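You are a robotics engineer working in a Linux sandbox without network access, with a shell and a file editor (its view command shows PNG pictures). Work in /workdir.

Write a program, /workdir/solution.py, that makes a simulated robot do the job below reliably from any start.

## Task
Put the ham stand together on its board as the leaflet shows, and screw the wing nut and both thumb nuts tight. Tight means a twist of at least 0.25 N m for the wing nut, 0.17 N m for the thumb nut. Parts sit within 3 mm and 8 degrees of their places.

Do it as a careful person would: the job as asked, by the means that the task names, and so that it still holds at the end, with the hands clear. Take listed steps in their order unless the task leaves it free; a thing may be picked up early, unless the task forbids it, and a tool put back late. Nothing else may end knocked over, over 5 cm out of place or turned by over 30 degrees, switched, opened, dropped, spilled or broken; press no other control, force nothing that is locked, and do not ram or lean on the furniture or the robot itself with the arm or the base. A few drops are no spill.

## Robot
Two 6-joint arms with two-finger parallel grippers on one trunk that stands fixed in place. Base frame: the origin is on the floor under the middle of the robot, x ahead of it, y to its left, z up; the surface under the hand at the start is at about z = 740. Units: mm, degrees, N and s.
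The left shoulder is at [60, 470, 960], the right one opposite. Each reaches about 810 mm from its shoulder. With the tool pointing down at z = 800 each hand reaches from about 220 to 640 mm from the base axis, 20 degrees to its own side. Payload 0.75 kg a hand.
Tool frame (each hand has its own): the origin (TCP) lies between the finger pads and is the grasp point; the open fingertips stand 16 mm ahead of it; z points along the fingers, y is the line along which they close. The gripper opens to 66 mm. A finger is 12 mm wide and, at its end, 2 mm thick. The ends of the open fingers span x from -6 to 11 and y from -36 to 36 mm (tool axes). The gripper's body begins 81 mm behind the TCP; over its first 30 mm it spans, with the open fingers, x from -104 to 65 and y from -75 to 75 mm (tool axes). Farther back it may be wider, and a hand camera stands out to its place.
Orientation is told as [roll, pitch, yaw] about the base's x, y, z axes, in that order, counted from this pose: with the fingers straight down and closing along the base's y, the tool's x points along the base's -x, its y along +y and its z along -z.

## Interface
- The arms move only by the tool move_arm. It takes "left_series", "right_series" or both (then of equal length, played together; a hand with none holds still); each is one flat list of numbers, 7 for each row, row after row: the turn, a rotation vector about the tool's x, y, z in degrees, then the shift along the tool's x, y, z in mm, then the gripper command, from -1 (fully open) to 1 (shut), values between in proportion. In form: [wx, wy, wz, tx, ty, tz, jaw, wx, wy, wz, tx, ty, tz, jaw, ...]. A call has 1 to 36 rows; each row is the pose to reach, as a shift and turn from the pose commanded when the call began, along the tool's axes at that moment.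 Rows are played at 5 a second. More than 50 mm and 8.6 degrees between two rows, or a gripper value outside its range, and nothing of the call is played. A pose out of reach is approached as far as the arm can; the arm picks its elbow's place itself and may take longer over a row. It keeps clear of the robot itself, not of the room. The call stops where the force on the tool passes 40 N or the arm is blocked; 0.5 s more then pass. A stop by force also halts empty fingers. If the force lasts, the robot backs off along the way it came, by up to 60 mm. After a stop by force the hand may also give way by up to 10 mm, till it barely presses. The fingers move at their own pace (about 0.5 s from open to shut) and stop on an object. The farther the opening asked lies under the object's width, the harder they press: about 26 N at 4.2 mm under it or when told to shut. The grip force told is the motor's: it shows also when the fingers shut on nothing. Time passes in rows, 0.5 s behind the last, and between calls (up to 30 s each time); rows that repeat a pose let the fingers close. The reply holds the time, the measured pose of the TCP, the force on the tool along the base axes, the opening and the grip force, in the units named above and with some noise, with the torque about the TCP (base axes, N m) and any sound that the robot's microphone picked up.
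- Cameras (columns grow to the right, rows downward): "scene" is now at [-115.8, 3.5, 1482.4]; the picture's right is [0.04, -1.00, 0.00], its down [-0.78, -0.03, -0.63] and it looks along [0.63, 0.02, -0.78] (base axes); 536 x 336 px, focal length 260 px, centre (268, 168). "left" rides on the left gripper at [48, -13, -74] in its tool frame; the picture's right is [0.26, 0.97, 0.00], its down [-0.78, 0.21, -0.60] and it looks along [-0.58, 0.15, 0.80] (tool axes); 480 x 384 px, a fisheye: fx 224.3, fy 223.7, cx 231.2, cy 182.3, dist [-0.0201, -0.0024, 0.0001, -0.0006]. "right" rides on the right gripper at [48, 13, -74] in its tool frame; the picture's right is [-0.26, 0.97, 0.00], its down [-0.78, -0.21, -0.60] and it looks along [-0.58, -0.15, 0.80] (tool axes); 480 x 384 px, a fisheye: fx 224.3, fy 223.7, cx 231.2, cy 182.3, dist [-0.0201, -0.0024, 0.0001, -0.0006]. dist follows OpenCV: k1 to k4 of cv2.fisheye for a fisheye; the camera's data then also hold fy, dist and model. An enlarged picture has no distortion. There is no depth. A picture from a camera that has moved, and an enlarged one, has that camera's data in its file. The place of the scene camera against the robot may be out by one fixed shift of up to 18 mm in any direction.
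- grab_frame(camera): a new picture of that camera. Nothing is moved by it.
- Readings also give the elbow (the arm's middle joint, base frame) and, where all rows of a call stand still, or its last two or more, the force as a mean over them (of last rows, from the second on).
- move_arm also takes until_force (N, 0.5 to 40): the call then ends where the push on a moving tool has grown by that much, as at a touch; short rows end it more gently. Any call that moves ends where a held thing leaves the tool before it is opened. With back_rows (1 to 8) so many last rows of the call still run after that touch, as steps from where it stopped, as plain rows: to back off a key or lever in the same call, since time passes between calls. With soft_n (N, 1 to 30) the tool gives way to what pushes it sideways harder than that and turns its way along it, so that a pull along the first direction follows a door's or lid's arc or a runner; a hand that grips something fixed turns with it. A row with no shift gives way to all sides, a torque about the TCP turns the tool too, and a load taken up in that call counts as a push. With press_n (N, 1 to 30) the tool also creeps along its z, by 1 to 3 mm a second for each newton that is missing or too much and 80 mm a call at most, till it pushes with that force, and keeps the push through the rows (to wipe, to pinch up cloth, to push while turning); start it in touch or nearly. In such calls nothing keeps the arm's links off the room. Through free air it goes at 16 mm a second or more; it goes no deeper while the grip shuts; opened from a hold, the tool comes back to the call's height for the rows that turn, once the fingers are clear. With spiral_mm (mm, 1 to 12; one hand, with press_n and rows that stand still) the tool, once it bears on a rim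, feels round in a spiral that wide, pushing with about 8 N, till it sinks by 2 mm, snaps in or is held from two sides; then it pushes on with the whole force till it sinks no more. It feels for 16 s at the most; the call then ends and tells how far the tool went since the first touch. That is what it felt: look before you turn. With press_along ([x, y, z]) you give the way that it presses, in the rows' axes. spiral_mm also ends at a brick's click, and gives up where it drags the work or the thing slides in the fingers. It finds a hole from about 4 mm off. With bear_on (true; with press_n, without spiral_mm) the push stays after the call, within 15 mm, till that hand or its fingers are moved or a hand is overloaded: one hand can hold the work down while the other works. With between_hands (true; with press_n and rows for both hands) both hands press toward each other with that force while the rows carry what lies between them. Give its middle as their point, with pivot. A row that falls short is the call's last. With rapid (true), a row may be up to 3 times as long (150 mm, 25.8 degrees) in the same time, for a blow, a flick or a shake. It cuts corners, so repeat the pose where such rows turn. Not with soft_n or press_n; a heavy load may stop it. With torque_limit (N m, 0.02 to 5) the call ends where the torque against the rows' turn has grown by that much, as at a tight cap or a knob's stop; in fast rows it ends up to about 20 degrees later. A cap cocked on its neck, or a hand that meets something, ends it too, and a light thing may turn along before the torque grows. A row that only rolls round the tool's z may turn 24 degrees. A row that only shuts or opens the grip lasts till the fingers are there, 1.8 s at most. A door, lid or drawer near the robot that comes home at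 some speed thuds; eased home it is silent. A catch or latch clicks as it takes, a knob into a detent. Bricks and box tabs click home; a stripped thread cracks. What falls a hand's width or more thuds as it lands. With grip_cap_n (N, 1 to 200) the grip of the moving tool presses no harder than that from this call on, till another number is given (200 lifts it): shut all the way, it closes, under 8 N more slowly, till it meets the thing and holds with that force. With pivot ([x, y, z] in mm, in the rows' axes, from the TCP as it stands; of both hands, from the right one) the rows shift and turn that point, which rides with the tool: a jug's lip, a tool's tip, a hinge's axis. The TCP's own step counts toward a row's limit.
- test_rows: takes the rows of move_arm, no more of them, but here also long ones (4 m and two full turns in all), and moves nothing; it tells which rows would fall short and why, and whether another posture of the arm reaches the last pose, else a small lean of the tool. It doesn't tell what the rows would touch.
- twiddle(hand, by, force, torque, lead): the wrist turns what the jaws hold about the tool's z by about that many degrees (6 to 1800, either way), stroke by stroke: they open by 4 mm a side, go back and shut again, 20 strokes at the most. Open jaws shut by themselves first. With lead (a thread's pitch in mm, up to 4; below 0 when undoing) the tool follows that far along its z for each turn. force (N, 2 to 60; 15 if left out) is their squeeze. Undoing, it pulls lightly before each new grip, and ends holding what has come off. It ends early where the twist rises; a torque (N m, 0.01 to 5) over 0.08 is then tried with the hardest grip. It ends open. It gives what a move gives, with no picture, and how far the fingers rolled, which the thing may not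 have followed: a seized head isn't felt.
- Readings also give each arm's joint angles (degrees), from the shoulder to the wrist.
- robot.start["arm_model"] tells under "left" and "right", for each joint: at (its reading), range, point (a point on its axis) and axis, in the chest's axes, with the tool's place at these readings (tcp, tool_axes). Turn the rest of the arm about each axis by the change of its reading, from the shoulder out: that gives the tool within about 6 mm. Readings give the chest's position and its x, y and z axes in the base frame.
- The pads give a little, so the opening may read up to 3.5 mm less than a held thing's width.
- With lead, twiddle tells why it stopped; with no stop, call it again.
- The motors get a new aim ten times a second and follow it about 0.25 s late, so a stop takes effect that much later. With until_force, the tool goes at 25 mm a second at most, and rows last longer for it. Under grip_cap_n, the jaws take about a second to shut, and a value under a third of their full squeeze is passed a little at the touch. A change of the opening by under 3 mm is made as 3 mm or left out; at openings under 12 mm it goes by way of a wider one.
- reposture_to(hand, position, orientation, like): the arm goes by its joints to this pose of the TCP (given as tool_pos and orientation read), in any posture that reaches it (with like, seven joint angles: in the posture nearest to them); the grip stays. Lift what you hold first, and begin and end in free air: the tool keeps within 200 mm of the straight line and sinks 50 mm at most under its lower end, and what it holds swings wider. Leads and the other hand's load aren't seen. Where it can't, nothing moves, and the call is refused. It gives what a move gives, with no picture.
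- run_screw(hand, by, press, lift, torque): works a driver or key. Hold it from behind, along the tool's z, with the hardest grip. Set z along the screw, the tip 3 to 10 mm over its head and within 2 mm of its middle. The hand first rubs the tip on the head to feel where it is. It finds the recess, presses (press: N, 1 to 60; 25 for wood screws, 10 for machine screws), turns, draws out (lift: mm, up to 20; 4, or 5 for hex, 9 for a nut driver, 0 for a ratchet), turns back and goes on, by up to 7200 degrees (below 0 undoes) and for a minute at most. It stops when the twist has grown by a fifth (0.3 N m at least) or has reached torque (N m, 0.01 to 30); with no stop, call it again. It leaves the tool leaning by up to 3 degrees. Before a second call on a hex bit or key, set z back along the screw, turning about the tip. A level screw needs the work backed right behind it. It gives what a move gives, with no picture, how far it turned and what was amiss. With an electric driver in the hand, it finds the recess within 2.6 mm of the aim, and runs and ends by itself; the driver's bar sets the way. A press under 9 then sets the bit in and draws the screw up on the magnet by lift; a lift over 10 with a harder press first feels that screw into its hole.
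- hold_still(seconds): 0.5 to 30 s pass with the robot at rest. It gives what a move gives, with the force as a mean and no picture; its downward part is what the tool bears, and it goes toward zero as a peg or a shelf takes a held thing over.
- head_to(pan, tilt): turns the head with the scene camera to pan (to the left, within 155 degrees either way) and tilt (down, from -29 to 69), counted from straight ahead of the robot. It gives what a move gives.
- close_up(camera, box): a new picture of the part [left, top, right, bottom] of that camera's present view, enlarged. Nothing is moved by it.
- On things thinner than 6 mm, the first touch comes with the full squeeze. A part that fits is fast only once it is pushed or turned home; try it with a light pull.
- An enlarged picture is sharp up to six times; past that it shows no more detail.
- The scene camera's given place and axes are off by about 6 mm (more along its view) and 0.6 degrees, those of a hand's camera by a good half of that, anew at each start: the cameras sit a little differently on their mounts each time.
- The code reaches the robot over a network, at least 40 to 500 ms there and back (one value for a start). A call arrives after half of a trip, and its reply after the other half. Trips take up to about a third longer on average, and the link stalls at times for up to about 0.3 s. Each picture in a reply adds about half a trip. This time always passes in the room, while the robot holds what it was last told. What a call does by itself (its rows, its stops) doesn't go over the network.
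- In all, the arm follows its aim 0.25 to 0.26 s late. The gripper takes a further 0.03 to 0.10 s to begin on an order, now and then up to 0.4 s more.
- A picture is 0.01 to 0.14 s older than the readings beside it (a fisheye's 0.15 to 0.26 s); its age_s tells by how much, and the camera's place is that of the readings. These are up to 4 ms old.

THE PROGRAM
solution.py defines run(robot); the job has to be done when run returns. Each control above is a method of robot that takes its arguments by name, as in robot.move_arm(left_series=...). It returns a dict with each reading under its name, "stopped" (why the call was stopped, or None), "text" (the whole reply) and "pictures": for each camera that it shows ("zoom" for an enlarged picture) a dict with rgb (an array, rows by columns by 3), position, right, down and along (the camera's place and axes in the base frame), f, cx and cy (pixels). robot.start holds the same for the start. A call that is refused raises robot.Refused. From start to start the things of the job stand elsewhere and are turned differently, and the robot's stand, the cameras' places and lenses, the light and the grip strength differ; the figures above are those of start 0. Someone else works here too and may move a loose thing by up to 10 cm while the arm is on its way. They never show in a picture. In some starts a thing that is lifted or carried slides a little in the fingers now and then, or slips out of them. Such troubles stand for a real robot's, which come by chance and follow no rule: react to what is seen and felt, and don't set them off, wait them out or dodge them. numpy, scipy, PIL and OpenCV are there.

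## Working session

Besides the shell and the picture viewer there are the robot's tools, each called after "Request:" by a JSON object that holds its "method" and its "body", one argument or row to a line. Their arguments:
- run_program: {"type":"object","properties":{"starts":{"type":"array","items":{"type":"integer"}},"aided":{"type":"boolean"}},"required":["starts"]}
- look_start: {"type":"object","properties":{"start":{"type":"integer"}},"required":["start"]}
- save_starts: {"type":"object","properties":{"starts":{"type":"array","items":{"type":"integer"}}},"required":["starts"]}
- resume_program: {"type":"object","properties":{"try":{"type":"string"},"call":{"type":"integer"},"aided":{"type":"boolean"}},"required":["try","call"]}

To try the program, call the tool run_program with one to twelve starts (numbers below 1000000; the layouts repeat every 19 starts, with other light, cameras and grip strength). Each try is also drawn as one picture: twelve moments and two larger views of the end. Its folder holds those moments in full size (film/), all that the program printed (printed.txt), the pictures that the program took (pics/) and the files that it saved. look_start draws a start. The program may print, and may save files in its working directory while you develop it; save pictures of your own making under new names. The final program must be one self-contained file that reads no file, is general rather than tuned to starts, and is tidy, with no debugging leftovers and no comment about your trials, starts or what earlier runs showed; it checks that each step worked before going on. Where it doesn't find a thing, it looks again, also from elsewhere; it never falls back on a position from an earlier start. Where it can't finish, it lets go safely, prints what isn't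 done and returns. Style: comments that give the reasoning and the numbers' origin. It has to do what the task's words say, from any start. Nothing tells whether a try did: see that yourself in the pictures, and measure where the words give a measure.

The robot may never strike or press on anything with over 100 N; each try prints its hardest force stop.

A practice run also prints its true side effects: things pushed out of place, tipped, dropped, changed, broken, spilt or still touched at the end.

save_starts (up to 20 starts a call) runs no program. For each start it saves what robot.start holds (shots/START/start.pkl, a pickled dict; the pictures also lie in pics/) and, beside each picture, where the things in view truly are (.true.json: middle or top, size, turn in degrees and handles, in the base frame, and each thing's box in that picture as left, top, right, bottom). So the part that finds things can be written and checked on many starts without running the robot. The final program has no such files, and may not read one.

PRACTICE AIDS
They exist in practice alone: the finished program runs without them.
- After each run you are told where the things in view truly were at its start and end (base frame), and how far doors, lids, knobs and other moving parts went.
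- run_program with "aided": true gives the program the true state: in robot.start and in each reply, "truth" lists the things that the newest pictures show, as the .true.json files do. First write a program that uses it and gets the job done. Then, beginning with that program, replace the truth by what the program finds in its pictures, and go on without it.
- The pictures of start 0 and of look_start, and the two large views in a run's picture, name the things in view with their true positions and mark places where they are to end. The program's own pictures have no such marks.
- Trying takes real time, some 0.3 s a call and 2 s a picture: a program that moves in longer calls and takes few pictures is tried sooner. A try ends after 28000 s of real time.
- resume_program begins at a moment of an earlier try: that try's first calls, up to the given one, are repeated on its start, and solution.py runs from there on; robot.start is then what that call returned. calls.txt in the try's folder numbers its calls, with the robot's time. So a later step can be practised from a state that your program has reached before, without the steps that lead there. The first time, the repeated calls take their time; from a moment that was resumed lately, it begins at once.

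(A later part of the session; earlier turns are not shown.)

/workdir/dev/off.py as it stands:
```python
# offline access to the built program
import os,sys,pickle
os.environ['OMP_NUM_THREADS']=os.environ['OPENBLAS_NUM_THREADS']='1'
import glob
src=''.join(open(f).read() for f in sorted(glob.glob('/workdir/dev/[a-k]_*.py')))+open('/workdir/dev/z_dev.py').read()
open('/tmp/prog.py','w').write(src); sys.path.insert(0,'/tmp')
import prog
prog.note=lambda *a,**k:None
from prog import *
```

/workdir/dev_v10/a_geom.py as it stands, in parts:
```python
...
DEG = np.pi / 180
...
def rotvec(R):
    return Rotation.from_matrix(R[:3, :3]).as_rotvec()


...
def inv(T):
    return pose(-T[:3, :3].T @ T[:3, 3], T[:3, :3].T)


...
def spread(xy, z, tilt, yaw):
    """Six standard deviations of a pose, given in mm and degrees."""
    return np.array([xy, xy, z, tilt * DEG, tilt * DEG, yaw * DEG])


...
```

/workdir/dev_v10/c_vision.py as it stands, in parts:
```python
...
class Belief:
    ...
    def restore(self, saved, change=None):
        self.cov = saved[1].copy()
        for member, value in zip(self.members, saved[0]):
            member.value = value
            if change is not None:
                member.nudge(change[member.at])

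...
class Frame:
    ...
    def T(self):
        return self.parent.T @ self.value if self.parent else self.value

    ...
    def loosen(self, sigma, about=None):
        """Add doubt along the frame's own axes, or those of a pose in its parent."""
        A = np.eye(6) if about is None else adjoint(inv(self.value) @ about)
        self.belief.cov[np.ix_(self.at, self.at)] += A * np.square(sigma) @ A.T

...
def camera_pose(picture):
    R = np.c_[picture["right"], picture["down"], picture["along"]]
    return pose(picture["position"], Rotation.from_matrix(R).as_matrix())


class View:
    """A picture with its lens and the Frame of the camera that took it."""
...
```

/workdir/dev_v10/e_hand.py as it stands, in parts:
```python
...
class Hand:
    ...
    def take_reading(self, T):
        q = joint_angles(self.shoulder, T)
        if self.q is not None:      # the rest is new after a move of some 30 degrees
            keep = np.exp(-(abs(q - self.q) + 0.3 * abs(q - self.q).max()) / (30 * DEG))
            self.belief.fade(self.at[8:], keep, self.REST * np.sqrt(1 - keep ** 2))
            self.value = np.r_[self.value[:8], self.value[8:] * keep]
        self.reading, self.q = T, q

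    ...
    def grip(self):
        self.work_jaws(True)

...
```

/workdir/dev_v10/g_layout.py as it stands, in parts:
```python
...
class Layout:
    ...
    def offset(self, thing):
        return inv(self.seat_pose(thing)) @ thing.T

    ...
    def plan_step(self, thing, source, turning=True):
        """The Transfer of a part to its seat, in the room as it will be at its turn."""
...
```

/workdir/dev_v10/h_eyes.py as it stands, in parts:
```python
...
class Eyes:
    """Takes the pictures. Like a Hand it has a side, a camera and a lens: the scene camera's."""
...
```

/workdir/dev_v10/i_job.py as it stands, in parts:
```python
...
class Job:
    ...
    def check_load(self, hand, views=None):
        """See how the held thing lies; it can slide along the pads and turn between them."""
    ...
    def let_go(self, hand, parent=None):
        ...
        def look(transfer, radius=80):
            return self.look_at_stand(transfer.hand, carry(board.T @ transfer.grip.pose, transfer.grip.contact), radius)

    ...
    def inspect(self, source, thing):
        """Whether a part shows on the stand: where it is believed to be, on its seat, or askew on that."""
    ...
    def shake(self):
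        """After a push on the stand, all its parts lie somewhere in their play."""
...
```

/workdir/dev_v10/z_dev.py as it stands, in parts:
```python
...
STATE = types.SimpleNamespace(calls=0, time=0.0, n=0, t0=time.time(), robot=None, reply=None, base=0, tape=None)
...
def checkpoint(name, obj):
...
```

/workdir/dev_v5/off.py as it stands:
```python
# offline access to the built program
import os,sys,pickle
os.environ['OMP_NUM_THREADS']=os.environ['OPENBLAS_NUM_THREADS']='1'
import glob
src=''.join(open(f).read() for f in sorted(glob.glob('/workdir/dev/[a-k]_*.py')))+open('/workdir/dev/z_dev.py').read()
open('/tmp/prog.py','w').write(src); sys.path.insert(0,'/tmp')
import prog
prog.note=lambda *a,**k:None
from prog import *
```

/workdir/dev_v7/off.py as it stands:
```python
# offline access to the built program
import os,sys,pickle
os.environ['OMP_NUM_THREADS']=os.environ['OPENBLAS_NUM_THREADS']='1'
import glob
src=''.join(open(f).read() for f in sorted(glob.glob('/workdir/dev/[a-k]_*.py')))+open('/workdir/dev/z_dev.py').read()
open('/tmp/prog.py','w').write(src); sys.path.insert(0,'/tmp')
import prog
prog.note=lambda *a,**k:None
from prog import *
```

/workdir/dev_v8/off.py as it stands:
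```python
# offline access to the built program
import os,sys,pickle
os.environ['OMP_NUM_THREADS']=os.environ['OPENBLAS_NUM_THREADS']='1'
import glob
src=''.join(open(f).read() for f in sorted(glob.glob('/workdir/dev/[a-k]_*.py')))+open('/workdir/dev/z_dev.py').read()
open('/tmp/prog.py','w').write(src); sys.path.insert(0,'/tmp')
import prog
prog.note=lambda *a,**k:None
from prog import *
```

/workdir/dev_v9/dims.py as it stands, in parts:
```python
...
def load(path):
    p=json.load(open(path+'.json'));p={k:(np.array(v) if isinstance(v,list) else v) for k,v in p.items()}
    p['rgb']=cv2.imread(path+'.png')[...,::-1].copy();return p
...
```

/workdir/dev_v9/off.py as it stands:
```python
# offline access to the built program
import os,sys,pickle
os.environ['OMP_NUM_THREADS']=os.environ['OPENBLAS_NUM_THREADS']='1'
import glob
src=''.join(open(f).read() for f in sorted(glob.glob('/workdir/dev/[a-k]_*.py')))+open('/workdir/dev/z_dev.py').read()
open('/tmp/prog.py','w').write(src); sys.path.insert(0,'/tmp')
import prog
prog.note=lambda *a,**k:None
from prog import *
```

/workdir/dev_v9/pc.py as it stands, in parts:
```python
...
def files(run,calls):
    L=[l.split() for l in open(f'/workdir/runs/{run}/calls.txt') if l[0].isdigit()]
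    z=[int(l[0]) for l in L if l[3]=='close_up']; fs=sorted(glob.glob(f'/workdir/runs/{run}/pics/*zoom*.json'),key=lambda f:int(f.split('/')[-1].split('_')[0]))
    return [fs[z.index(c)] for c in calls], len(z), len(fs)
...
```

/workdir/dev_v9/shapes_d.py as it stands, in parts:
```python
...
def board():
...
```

```bash
cd /workdir/dev; cat > t37.py <<'EOF'
# semi-replay of run 042 start 147 on the belief of run 043
from off import *
import json, pc, time
from PIL import Image
np.set_printoptions(precision=2,suppress=True,linewidth=200)
RUN='042_start147'
L=[l.split() for l in open(f'/workdir/runs/{RUN}/calls.txt') if l[0].isdigit()]
Z=[int(l[0]) for l in L if l[3]=='close_up']; F=dict(zip(Z,pc.files(RUN,Z)[0]))
def pic(c):
    f=F[c]; d=json.load(open(f)); d['rgb']=np.array(Image.open(f[:-5]+'.png').convert('RGB')); return d
queue=[]
def zoom(self,source,points,margin):
    c=queue.pop(0); p=pic(c); assert (p['position'][2]>1400)==(source is self),c
    if source is not self: source.take_reading(camera_pose(p)@inv(source.mount))
    STATE.calls=c
    return [View(p,source.camera)]
Eyes.zoom=zoom
os.makedirs('/tmp/rp',exist_ok=True); os.chdir('/tmp/rp')
LOG=[]
prog.note=lambda *a,**k: LOG.append(' '.join(str(x) for x in a))
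for n in 'lift relax release glide grip arrive'.split(): setattr(Hand,n,lambda *a,**k:None)
Job.park=Job.travel=lambda *a:None
def show(tag):
    lay=job.layout
    o=[f"{t.name[:5]} {lay.offset(t)[:3,3]} {rotvec(lay.offset(t))/DEG}" for t in (job.table.yoke,job.table.bar)]
    if h.held: o.append(f"held {lay.offset(h.held)[:3,3]} in {h.held.value[:3,3]}")
    print(tag,*o,sep=' | ')
    if VERB:
        for l in LOG: print('     ',l[:200])
    LOG.clear()
def at(c): h.take_reading(camera_pose(pic(c))@inv(h.mount))
def fetch(thing,looks,check,width):
    tr=job.layout.plan_step(thing,thing.T)
    def close_in(self,hand,thing,grip,look):
        h.width=grip.opening
        for c in looks: queue.append(c); look()
        h.width=width; h.shut=True
    Job.close_in=close_in
    old=Job.check_load; Job.check_load=lambda *a:None; job.fetch(thing,tr); Job.check_load=old
    queue.append(check); job.check_load(h)
def watch(c):
    queue.extend([c,c+1]); at(c); job.watch(h); show(c)
VERB=len(sys.argv)>1 and sys.argv[1]=='v'
job=restore('/workdir/runs/043_start147/ck_s7.pkl',None); h=job.hands[1]; T=job.table
if __name__=='__main__':
    T.board.loosen(spread(2,0,0,.5))
    queue.extend([496,497]); at(496); [job.inspect(s,T.yoke) for s in (h,job.eyes)]; show('yoke')
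    job.shake()
    fetch(T.bar,(499,501,503),506,18.9)
    for c in (509,512,516,519,522,526): watch(c)
    job.stand.append(T.bar); job.slack=T.bar; h.width=h.opening=h.transfer.grip.opening; job.let_go(h,T.yoke)
    queue.extend([531,532]); at(531); [job.inspect(s,T.bar) for s in (h,job.eyes)]; show('bar')
    job.slack=None; job.shake()
    fetch(T.nuts[0],(535,537,540),543,22.2)
    checkpoint('nut',job)
    for c in (546,551,554,557,560,566,569,572,575,580,583,586,592,595): watch(c)
EOF
python3 t37.py v 2>&1 | cut -c1-220
```

```text
yoke | yoke [ 0.09  0.49 -0.05] [ 0.11  0.1  -1.29] | clamp [-121.28  240.76 -246.58] [ -0.32  -0.67 -55.17]
      v1 right 0.76 board:111:0.79 cradle:81:0.76 dish:53:0.88 upright:74:0.68 arm:87:0.71 wing nut:67:0.52 yoke:114:0.91 moved [1.27 0.24]
      v2 right 0.93 yoke:114:0.93 moved [0.26 0.53]
      v3 scene 0.83 board:48:0.90 dish:76:0.90 arm:134:0.97 wing nut:87:0.52 yoke:180:0.82 moved [0.96 0.02]
      v4 scene 0.83 yoke:180:0.83 moved [0.04 0.05]
509 | yoke [ 0.08  0.14 -0.03] [-0.02 -0.   -1.5 ] | clamp [-1.07 60.66 41.08] [ 0.16  0.47 -0.22] | held [-1.07 60.66 41.08] in [ 4.89 -0.15 18.84]
      fetch clamp bar right lean 0 w 20 cost 3.6 [ 328. -378.  745.] to [ 372. -112.  992.]
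      v5 right 0.92 clamp bar:220:0.92 moved [2.2  0.65]
      v6 right 0.81 clamp bar:214:0.81 moved [0.32 0.14]
      v7 right 0.93 clamp bar:198:0.93 moved [0.12 0.08]
      v8 right 0.91 clamp bar:119:0.91 moved [0.75 0.55]
      in hand [ 4.8 -0.1 17.6] 18.9
      v9 right 0.74 board:64:0.68 cradle:67:0.88 dish:8:0.93 upright:24:0.51 arm:68:0.77 wing nut:39:0.68 yoke:89:0.74 moved [1.31 0.16]
      v10 scene 0.82 board:18:0.91 arm:59:0.94 wing nut:30:0.49 yoke:190:0.83 moved [0.46 0.1 ]
      v11 right+scene 0.85 clamp bar:79:0.79 clamp bar:72:0.91 moved [1.26 0.73]
      in hand [ 4.9 -0.1 18.8] 18.9
512 | yoke [ 0.12  0.17 -0.04] [ 0.01 -0.   -1.47] | clamp [-0.89  0.29 35.16] [ 0.11 -0.15 -0.81] | held [-0.89  0.29 35.16] in [ 4.86 -0.15 18.97]
      v12 right 0.79 board:91:0.76 cradle:89:0.85 dish:28:0.83 upright:61:0.77 arm:82:0.96 wing nut:55:0.48 moved [0.56 0.07]
      v13 scene 0.86 board:13:0.87 arm:34:0.93 yoke:166:0.84 moved [0.14 0.02]
      v14 right+scene 0.87 clamp bar:108:0.87 clamp bar:81:0.86 moved [0.11 0.39]
      in hand [ 4.9 -0.2 19. ] 18.9
516 | yoke [ 0.01  0.24 -0.06] [ 0.02 -0.01 -1.49] | clamp [ 0.11  0.54 25.47] [-0.3   0.36  0.01] | held [ 0.11  0.54 25.47] in [ 4.82 -0.14 19.19]
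      v15 right 0.78 board:91:0.78 cradle:89:0.86 dish:31:0.83 upright:63:0.77 arm:81:0.93 wing nut:56:0.47 moved [0.53 0.03]
      v16 scene 0.87 board:16:0.94 arm:38:0.94 yoke:153:0.85 moved [0.2  0.03]
      v17 right+scene 0.87 clamp bar:108:0.85 clamp bar:70:0.91 moved [0.22 0.21]
      in hand [ 4.8 -0.1 19.2] 18.9
519 | yoke [-0.03  0.29 -0.06] [ 0.03  0.01 -1.45] | clamp [ 0.19  0.85 16.22] [-0.47  0.33  0.02] | held [ 0.19  0.85 16.22] in [ 4.83 -0.14 19.19]
      v18 right 0.80 board:93:0.75 cradle:89:0.86 dish:32:0.90 upright:65:0.82 arm:81:0.94 wing nut:56:0.51 moved [0.41 0.04]
      v19 scene 0.85 board:23:0.92 arm:52:0.94 wing nut:24:0.46 yoke:154:0.87 moved [0.19 0.  ]
      v20 right+scene 0.87 clamp bar:108:0.86 clamp bar:69:0.90 moved [0.01 0.09]
      in hand [ 4.8 -0.1 19.2] 18.9
522 | yoke [ 0.01  0.39 -0.05] [ 0.09  0.03 -0.88] | clamp [0.6  0.9  7.64] [-0.45 -0.17 -0.25] | held [0.6  0.9  7.64] in [ 4.82 -0.14 19.19]
      v21 right 0.82 board:99:0.77 cradle:92:0.83 dish:35:0.90 upright:69:0.84 arm:80:0.95 wing nut:60:0.55 yoke:20:1.00 moved [0.34 0.04]
      v22 scene 0.85 board:32:0.92 arm:68:0.94 wing nut:43:0.63 yoke:155:0.85 moved [0.05 0.03]
      v23 right+scene 0.87 clamp bar:105:0.85 clamp bar:65:0.92 moved [0.01 0.17]
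      in hand [ 4.8 -0.1 19.2] 18.9
526 | yoke [ 0.22  0.35 -0.05] [ 0.16  0.1  -1.25] | clamp [-0.1   0.32  0.34] [-1.23  0.2   0.08] | held [-0.1   0.32  0.34] in [ 4.85 -0.13 19.31]
      v24 right 0.78 board:100:0.76 cradle:92:0.84 dish:35:0.80 upright:72:0.82 arm:79:0.94 wing nut:60:0.52 yoke:28:0.73 moved [0.33 0.01]
      v25 scene 0.83 board:34:0.91 dish:17:0.72 arm:88:0.95 wing nut:72:0.67 yoke:146:0.82 moved [0.08 0.03]
      v26 right+scene 0.87 clamp bar:98:0.85 clamp bar:65:0.91 moved [0.12 0.19]
      in hand [ 4.8 -0.1 19.3] 18.9
bar | yoke [ 0.29  0.35 -0.06] [ 0.22  0.09 -0.65] | clamp [0.46 0.44 0.26] [-1.52  0.75 -0.49]
      v27 right 0.83 board:124:0.79 cradle:112:0.80 dish:55:0.89 upright:80:0.78 arm:87:0.98 wing nut:73:0.56 yoke:28:0.88 clamp bar:159:0.91 moved [0.4  0.04]
      v28 right 0.90 clamp bar:159:0.90 moved [0.03 0.02]
      v29 scene 0.85 board:35:0.93 dish:20:0.91 arm:87:0.96 wing nut:72:0.66 yoke:158:0.82 clamp bar:120:0.89 moved [0.11 0.01]
      v30 scene 0.88 clamp bar:120:0.88 moved [0.07 0.2 ]
546 | yoke [-0.55  0.82  0.07] [-0.06  0.34 -0.46] | clamp [-0.23  0.23 -0.01] [ 0.22 -0.02 -0.29] | held [-1.37  0.45 20.87] in [ 0.5   0.08 17.25]
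      fetch thumb nut right lean 0 w 24 cost 2.5 [ 382. -488.  746.] to [ 342.  -92. 1004.]
      v31 right 0.96 thumb nut:288:0.96 moved [1.86 0.15]
      v32 right 0.99 thumb nut:311:0.99 moved [0.6  0.05]
      v33 right 0.98 thumb nut:311:0.98 moved [0.15 0.04]
      v34 right 0.94 thumb nut:150:0.94 moved [0.89 0.47]
      in hand [ 1.6  0.1 17.6] 22.2
      checkpoint nut 543
      v35 right 0.80 board:60:0.81 dish:58:0.59 arm:86:0.86 wing nut:80:0.64 yoke:30:1.00 clamp bar:106:0.95 moved [0.68 0.09]
      v36 scene 0.77 board:42:0.92 cradle:24:0.80 dish:55:0.39 arm:117:0.93 wing nut:96:0.69 yoke:133:0.78 clamp bar:58:0.82 moved [0.26 0.04]
      v37 right+scene 0.99 thumb nut:91:0.99 moved [1.12 0.5 ]
      in hand [ 0.5  0.1 17.2] 22.2
551 | yoke [-0.32  0.91  0.06] [-0.08  0.33 -0.14] | clamp [-0.51  0.35 -0.02] [ 0.17  0.03 -0.51] | held [ 0.39 -0.4  14.47] in [ 0.38  0.09 17.4 ]
      v38 right 0.74 board:54:0.84 dish:51:0.60 arm:85:0.79 wing nut:72:0.58 yoke:64:0.64 clamp bar:96:0.90 moved [0.25 0.03]
      v39 scene 0.77 board:43:0.92 cradle:29:0.75 dish:62:0.42 arm:123:0.95 wing nut:96:0.70 yoke:125:0.78 clamp bar:53:0.77 moved [0.14 0.02]
      v40 right+scene 0.99 thumb nut:92:0.99 moved [0.2  0.08]
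      in hand [ 0.4  0.1 17.4] 22.2
554 | yoke [-0.1   0.82  0.03] [-0.08  0.33 -0.11] | clamp [-0.51  0.57  0.  ] [ 0.22  0.05 -0.63] | held [-0.65  0.3  15.06] in [ 0.36  0.09 17.43]
      v41 right 0.76 board:52:0.86 dish:49:0.61 arm:85:0.80 wing nut:73:0.59 yoke:62:0.77 clamp bar:99:0.85 moved [0.24 0.02]
      v42 scene 0.78 board:43:0.93 cradle:29:0.76 dish:62:0.43 arm:123:0.96 wing nut:96:0.70 yoke:124:0.80 clamp bar:53:0.77 moved [0.1  0.01]
      v43 right+scene 0.98 thumb nut:92:0.98 moved [0.04 0.04]
      in hand [ 0.4  0.1 17.4] 22.2
557 | yoke [-0.27  1.05  0.04] [-0.15  0.46 -0.32] | clamp [-0.58  0.64 -0.06] [ 0.33  0.07 -0.74] | held [-1.19  2.22 13.57] in [ 0.33  0.09 17.46]
      v44 right 0.82 board:46:0.87 dish:48:0.63 arm:78:0.88 wing nut:60:0.56 yoke:42:0.99 clamp bar:106:0.91 moved [0.23 0.03]
      v45 scene 0.75 board:45:0.94 cradle:35:0.76 dish:69:0.47 arm:127:0.95 wing nut:97:0.70 yoke:111:0.75 clamp bar:36:0.46 moved [0.08 0.  ]
      v46 right+scene 1.00 thumb nut:92:1.00 moved [0.04 0.05]
      in hand [ 0.3  0.1 17.5] 22.2
560 | yoke [-0.32  1.03  0.06] [-0.11  0.42 -0.15] | clamp [-0.61  0.63 -0.04] [ 0.35  0.05 -0.68] | held [-2.14  3.06 25.85] in [ 0.35  0.09 17.45]
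      v47 right 0.79 board:55:0.83 dish:45:0.65 arm:77:0.85 wing nut:76:0.60 clamp bar:120:0.90 moved [0.24 0.03]
      v48 scene 0.79 board:42:0.93 cradle:25:0.79 dish:55:0.43 arm:120:0.95 wing nut:97:0.68 yoke:137:0.81 clamp bar:61:0.82 moved [0.1  0.02]
      v49 right+scene 1.00 thumb nut:92:1.00 moved [0.03 0.13]
      in hand [ 0.4  0.1 17.4] 22.2
566 | yoke [-0.47  1.23  0.12] [-0.12  0.53  0.29] | clamp [-1.    0.58 -0.07] [ 0.37  0.18 -1.05] | held [ 0.35  1.73 14.77] in [ 0.39  0.09 17.38]
      v50 right 0.75 board:50:0.86 dish:47:0.61 arm:80:0.79 wing nut:66:0.54 yoke:60:0.79 clamp bar:101:0.85 moved [0.1  0.05]
      v51 scene 0.78 board:43:0.92 cradle:35:0.73 dish:62:0.43 arm:123:0.95 wing nut:96:0.72 yoke:117:0.76 clamp bar:48:0.86 moved [0.08 0.01]
      v52 right+scene 0.99 thumb nut:92:0.99 moved [0.07 0.04]
      in hand [ 0.4  0.1 17.4] 22.2
569 | yoke [-0.66  1.37  0.18] [-0.12  0.63  0.4 ] | clamp [-1.31  0.51 -0.13] [ 0.39  0.3  -1.15] | held [-0.39  0.29 15.16] in [ 0.35  0.09 17.42]
      v53 right 0.77 board:53:0.87 dish:50:0.61 arm:85:0.76 wing nut:73:0.60 yoke:62:0.86 clamp bar:105:0.87 moved [0.07 0.02]
      v54 scene 0.77 board:43:0.92 cradle:29:0.79 dish:62:0.43 arm:123:0.96 wing nut:96:0.70 yoke:125:0.73 clamp bar:50:0.80 moved [0.02 0.02]
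      v55 right+scene 0.99 thumb nut:92:0.99 moved [0.05 0.09]
      in hand [ 0.4  0.1 17.4] 22.2
572 | yoke [-0.9   1.55  0.23] [-0.25  0.71  0.08] | clamp [-1.15  0.65 -0.22] [ 0.5   0.43 -0.86] | held [-0.96  0.58 13.78] in [ 0.32  0.09 17.45]
      v56 right 0.81 board:51:0.89 dish:49:0.64 arm:81:0.83 wing nut:60:0.61 yoke:25:0.99 clamp bar:107:0.92 moved [0.36 0.03]
      v57 scene 0.76 board:45:0.93 cradle:29:0.71 dish:69:0.48 arm:126:0.94 wing nut:97:0.67 yoke:114:0.75 clamp bar:40:0.74 moved [0.11 0.01]
      v58 right+scene 1.00 thumb nut:92:1.00 moved [0.05 0.02]
      in hand [ 0.3  0.1 17.5] 22.2
575 | yoke [-0.75  1.46  0.27] [-0.18  0.66  0.11] | clamp [-1.34  0.58 -0.2 ] [ 0.51  0.38 -0.81] | held [-2.24  1.42 24.65] in [ 0.33  0.09 17.46]
      v59 right 0.82 board:56:0.86 dish:47:0.65 arm:83:0.87 wing nut:72:0.64 clamp bar:121:0.93 moved [0.18 0.01]
      v60 scene 0.78 board:42:0.93 cradle:25:0.83 dish:55:0.41 arm:120:0.94 wing nut:97:0.69 yoke:138:0.79 clamp bar:61:0.79 moved [0.11 0.01]
      v61 right+scene 0.99 thumb nut:92:0.99 moved [0.01 0.07]
      in hand [ 0.3  0.1 17.5] 22.2
580 | yoke [-0.82  1.56  0.36] [-0.16  0.71  0.25] | clamp [-1.72  0.27 -0.28] [ 0.39  0.46 -0.89] | held [ 0.69 -0.77 15.24] in [ 0.32  0.09 17.46]
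      v62 right 0.73 board:54:0.86 dish:51:0.60 arm:97:0.68 wing nut:67:0.61 yoke:64:0.70 clamp bar:97:0.89 moved [0.55 0.05]
      v63 scene 0.77 board:43:0.92 cradle:29:0.77 dish:62:0.43 arm:123:0.95 wing nut:97:0.69 yoke:128:0.77 clamp bar:53:0.78 moved [0.04 0.01]
      v64 right+scene 0.99 thumb nut:92:0.99 moved [0.01 0.03]
      in hand [ 0.3  0.1 17.5] 22.2
583 | yoke [-1.07  1.83  0.47] [-0.21  0.83  0.09] | clamp [-1.81  0.2  -0.37] [ 0.48  0.57 -0.78] | held [ 0.96 -0.74 13.46] in [ 0.28  0.09 17.5 ]
      v65 right 0.78 board:51:0.87 dish:51:0.59 arm:84:0.78 wing nut:57:0.58 yoke:53:0.96 clamp bar:94:0.86 moved [0.32 0.03]
      v66 scene 0.77 board:43:0.91 cradle:35:0.75 dish:62:0.44 arm:119:0.94 wing nut:96:0.70 yoke:118:0.76 clamp bar:43:0.85 moved [0.05 0.01]
      v67 right+scene 1.00 thumb nut:92:1.00 moved [0.06 0.07]
      in hand [ 0.3  0.1 17.5] 22.2
586 | yoke [-1.01  1.86  0.54] [-0.11  0.77 -0.02] | clamp [-1.72  0.37 -0.36] [ 0.56  0.53 -0.75] | held [ 0.15 -0.72 25.69] in [ 0.32  0.09 17.43]
      v68 right 0.81 board:58:0.87 dish:50:0.62 arm:83:0.88 wing nut:71:0.65 clamp bar:111:0.91 moved [0.47 0.04]
      v69 scene 0.77 board:42:0.93 cradle:25:0.77 dish:55:0.44 arm:120:0.94 wing nut:96:0.69 yoke:148:0.76 clamp bar:65:0.78 moved [0.04 0.02]
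      v70 right+scene 0.97 thumb nut:92:0.97 moved [0.08 0.02]
      in hand [ 0.3  0.1 17.4] 22.2
592 | yoke [-1.15  2.08  0.68] [-0.09  0.87  0.08] | clamp [-1.96  0.16 -0.43] [ 0.55  0.57 -0.66] | held [-0.21  1.42 15.32] in [ 0.36  0.09 17.41]
      v71 right 0.80 board:53:0.87 dish:47:0.62 arm:82:0.76 wing nut:65:0.60 yoke:62:0.99 clamp bar:109:0.89 moved [0.27 0.02]
      v72 scene 0.77 board:43:0.93 cradle:35:0.74 dish:62:0.43 arm:119:0.94 wing nut:96:0.70 yoke:123:0.76 clamp bar:46:0.79 moved [0.04 0.01]
      v73 right+scene 0.99 thumb nut:92:0.99 moved [0.04 0.04]
      in hand [ 0.4  0.1 17.4] 22.2
595 | yoke [-1.27  2.25  0.8 ] [-0.11  0.89 -0.05] | clamp [-2.18 -0.06 -0.51] [ 0.37  0.61 -0.57] | held [ 1.09  0.99 14.92] in [ 0.42  0.1  17.32]
      v74 right 0.77 board:50:0.88 dish:47:0.60 arm:92:0.70 wing nut:58:0.61 yoke:62:0.84 clamp bar:106:0.90 moved [0.32 0.03]
      v75 scene 0.77 board:43:0.92 cradle:35:0.73 dish:62:0.43 arm:118:0.95 wing nut:96:0.70 yoke:128:0.75 clamp bar:48:0.80 moved [0.08 0.  ]
      v76 right+scene 0.99 thumb nut:92:0.99 moved [0.11 0.12]
      in hand [ 0.4  0.1 17.3] 22.2
```

```bash
cd /tmp/rp; python3 - <<'EOF'
import cv2,numpy as np
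ims=[cv2.imread(f'v{n:03d}.jpg') for n in (41,42,68,69)]
print([i.shape for i in ims])
H=760
r=lambda i:cv2.resize(i,(int(i.shape[1]*H/i.shape[0]),H),interpolation=cv2.INTER_AREA)
cv2.imwrite('/tmp/m.jpg',np.vstack([np.hstack([r(ims[0]),r(ims[1])]),np.hstack([r(ims[2]),r(ims[3])])]),[1,92])
EOF
grep -n "def yoke_shape" -A32 /workdir/dev/b_shapes.py; grep -n "def bar_shape" -A12 /workdir/dev/b_shapes.py;  grep -n "def thumb" -A14 /workdir/dev/b_shapes.py
```

```text
[(720, 720, 3), (504, 804, 3), (720, 720, 3), (504, 804, 3)]
76:def yoke_shape():
77-    s = Shape()
78-    s.box((-6, 6), (-6, 6), (0, 18))
79-    s.box((-7.6, 7.6), (-42, 42), (18, 26), slack=0.4)
80-    for y in (-36, 36):
81-        s.post(0, y, (26, 80), 5.5)
82-        s.circle(0, y, 80, 5.5)
83-        s.post(0, y, (80, 102), 3)
84-        s.circle(0, y, 104, 2.05)
85-    return s
86-
87-
88-def holder_shape():
89-    s = Shape()
90-    s.box((-18, 18), (-18, 18), (-HOLDER_FLOOR, 18))
91-    return s
92-
93-
94-def bar_shape():
95-    s = Shape()
96-    s.box((-48, 48), (-10, 10), (0, 12), slack=0.15)
97-    for x, z in itertools.product((-36, 36), (0, 12)):
98-        s.circle(x, 0, z, 4.1)
99-    return s
100-
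101-
102-def thumb_nut_shape():
103-    s = Shape()
104-    s.post(0, 0, (0, 12), 12.3, slack=0.3)
105-    for z, r, slack in ((12, 12.3, 0.2), (12, 3.2, 0.1), (0, 12.3, 0.4), (0, 3.2, 0.1)):
106-        s.circle(0, 0, z, r, slack)
107-    return s
108-
94:def bar_shape():
95-    s = Shape()
96-    s.box((-48, 48), (-10, 10), (0, 12), slack=0.15)
97-    for x, z in itertools.product((-36, 36), (0, 12)):
98-        s.circle(x, 0, z, 4.1)
99-    return s
100-
101-
102-def thumb_nut_shape():
103-    s = Shape()
104-    s.post(0, 0, (0, 12), 12.3, slack=0.3)
105-    for z, r, slack in ((12, 12.3, 0.2), (12, 3.2, 0.1), (0, 12.3, 0.4), (0, 3.2, 0.1)):
106-        s.circle(0, 0, z, r, slack)
102:def thumb_nut_shape():
103-    s = Shape()
104-    s.post(0, 0, (0, 12), 12.3, slack=0.3)
105-    for z, r, slack in ((12, 12.3, 0.2), (12, 3.2, 0.1), (0, 12.3, 0.4), (0, 3.2, 0.1)):
106-        s.circle(0, 0, z, r, slack)
107-    return s
108-
109-
110-def tray_shape():
111-    s = Shape()
112-    s.box((-119, 119), (-99, 99), (0, TRAY_FLOOR))
113-    for k in (-1, 1):
114-        s.box((114 * k, 120 * k), (-100, 100), (0, 12))
115-        s.box((-120, 120), (94 * k, 100 * k), (0, 12))
116-    s.rectangle((-118, 118), (-98, 98), 12, slack=1.5)
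```

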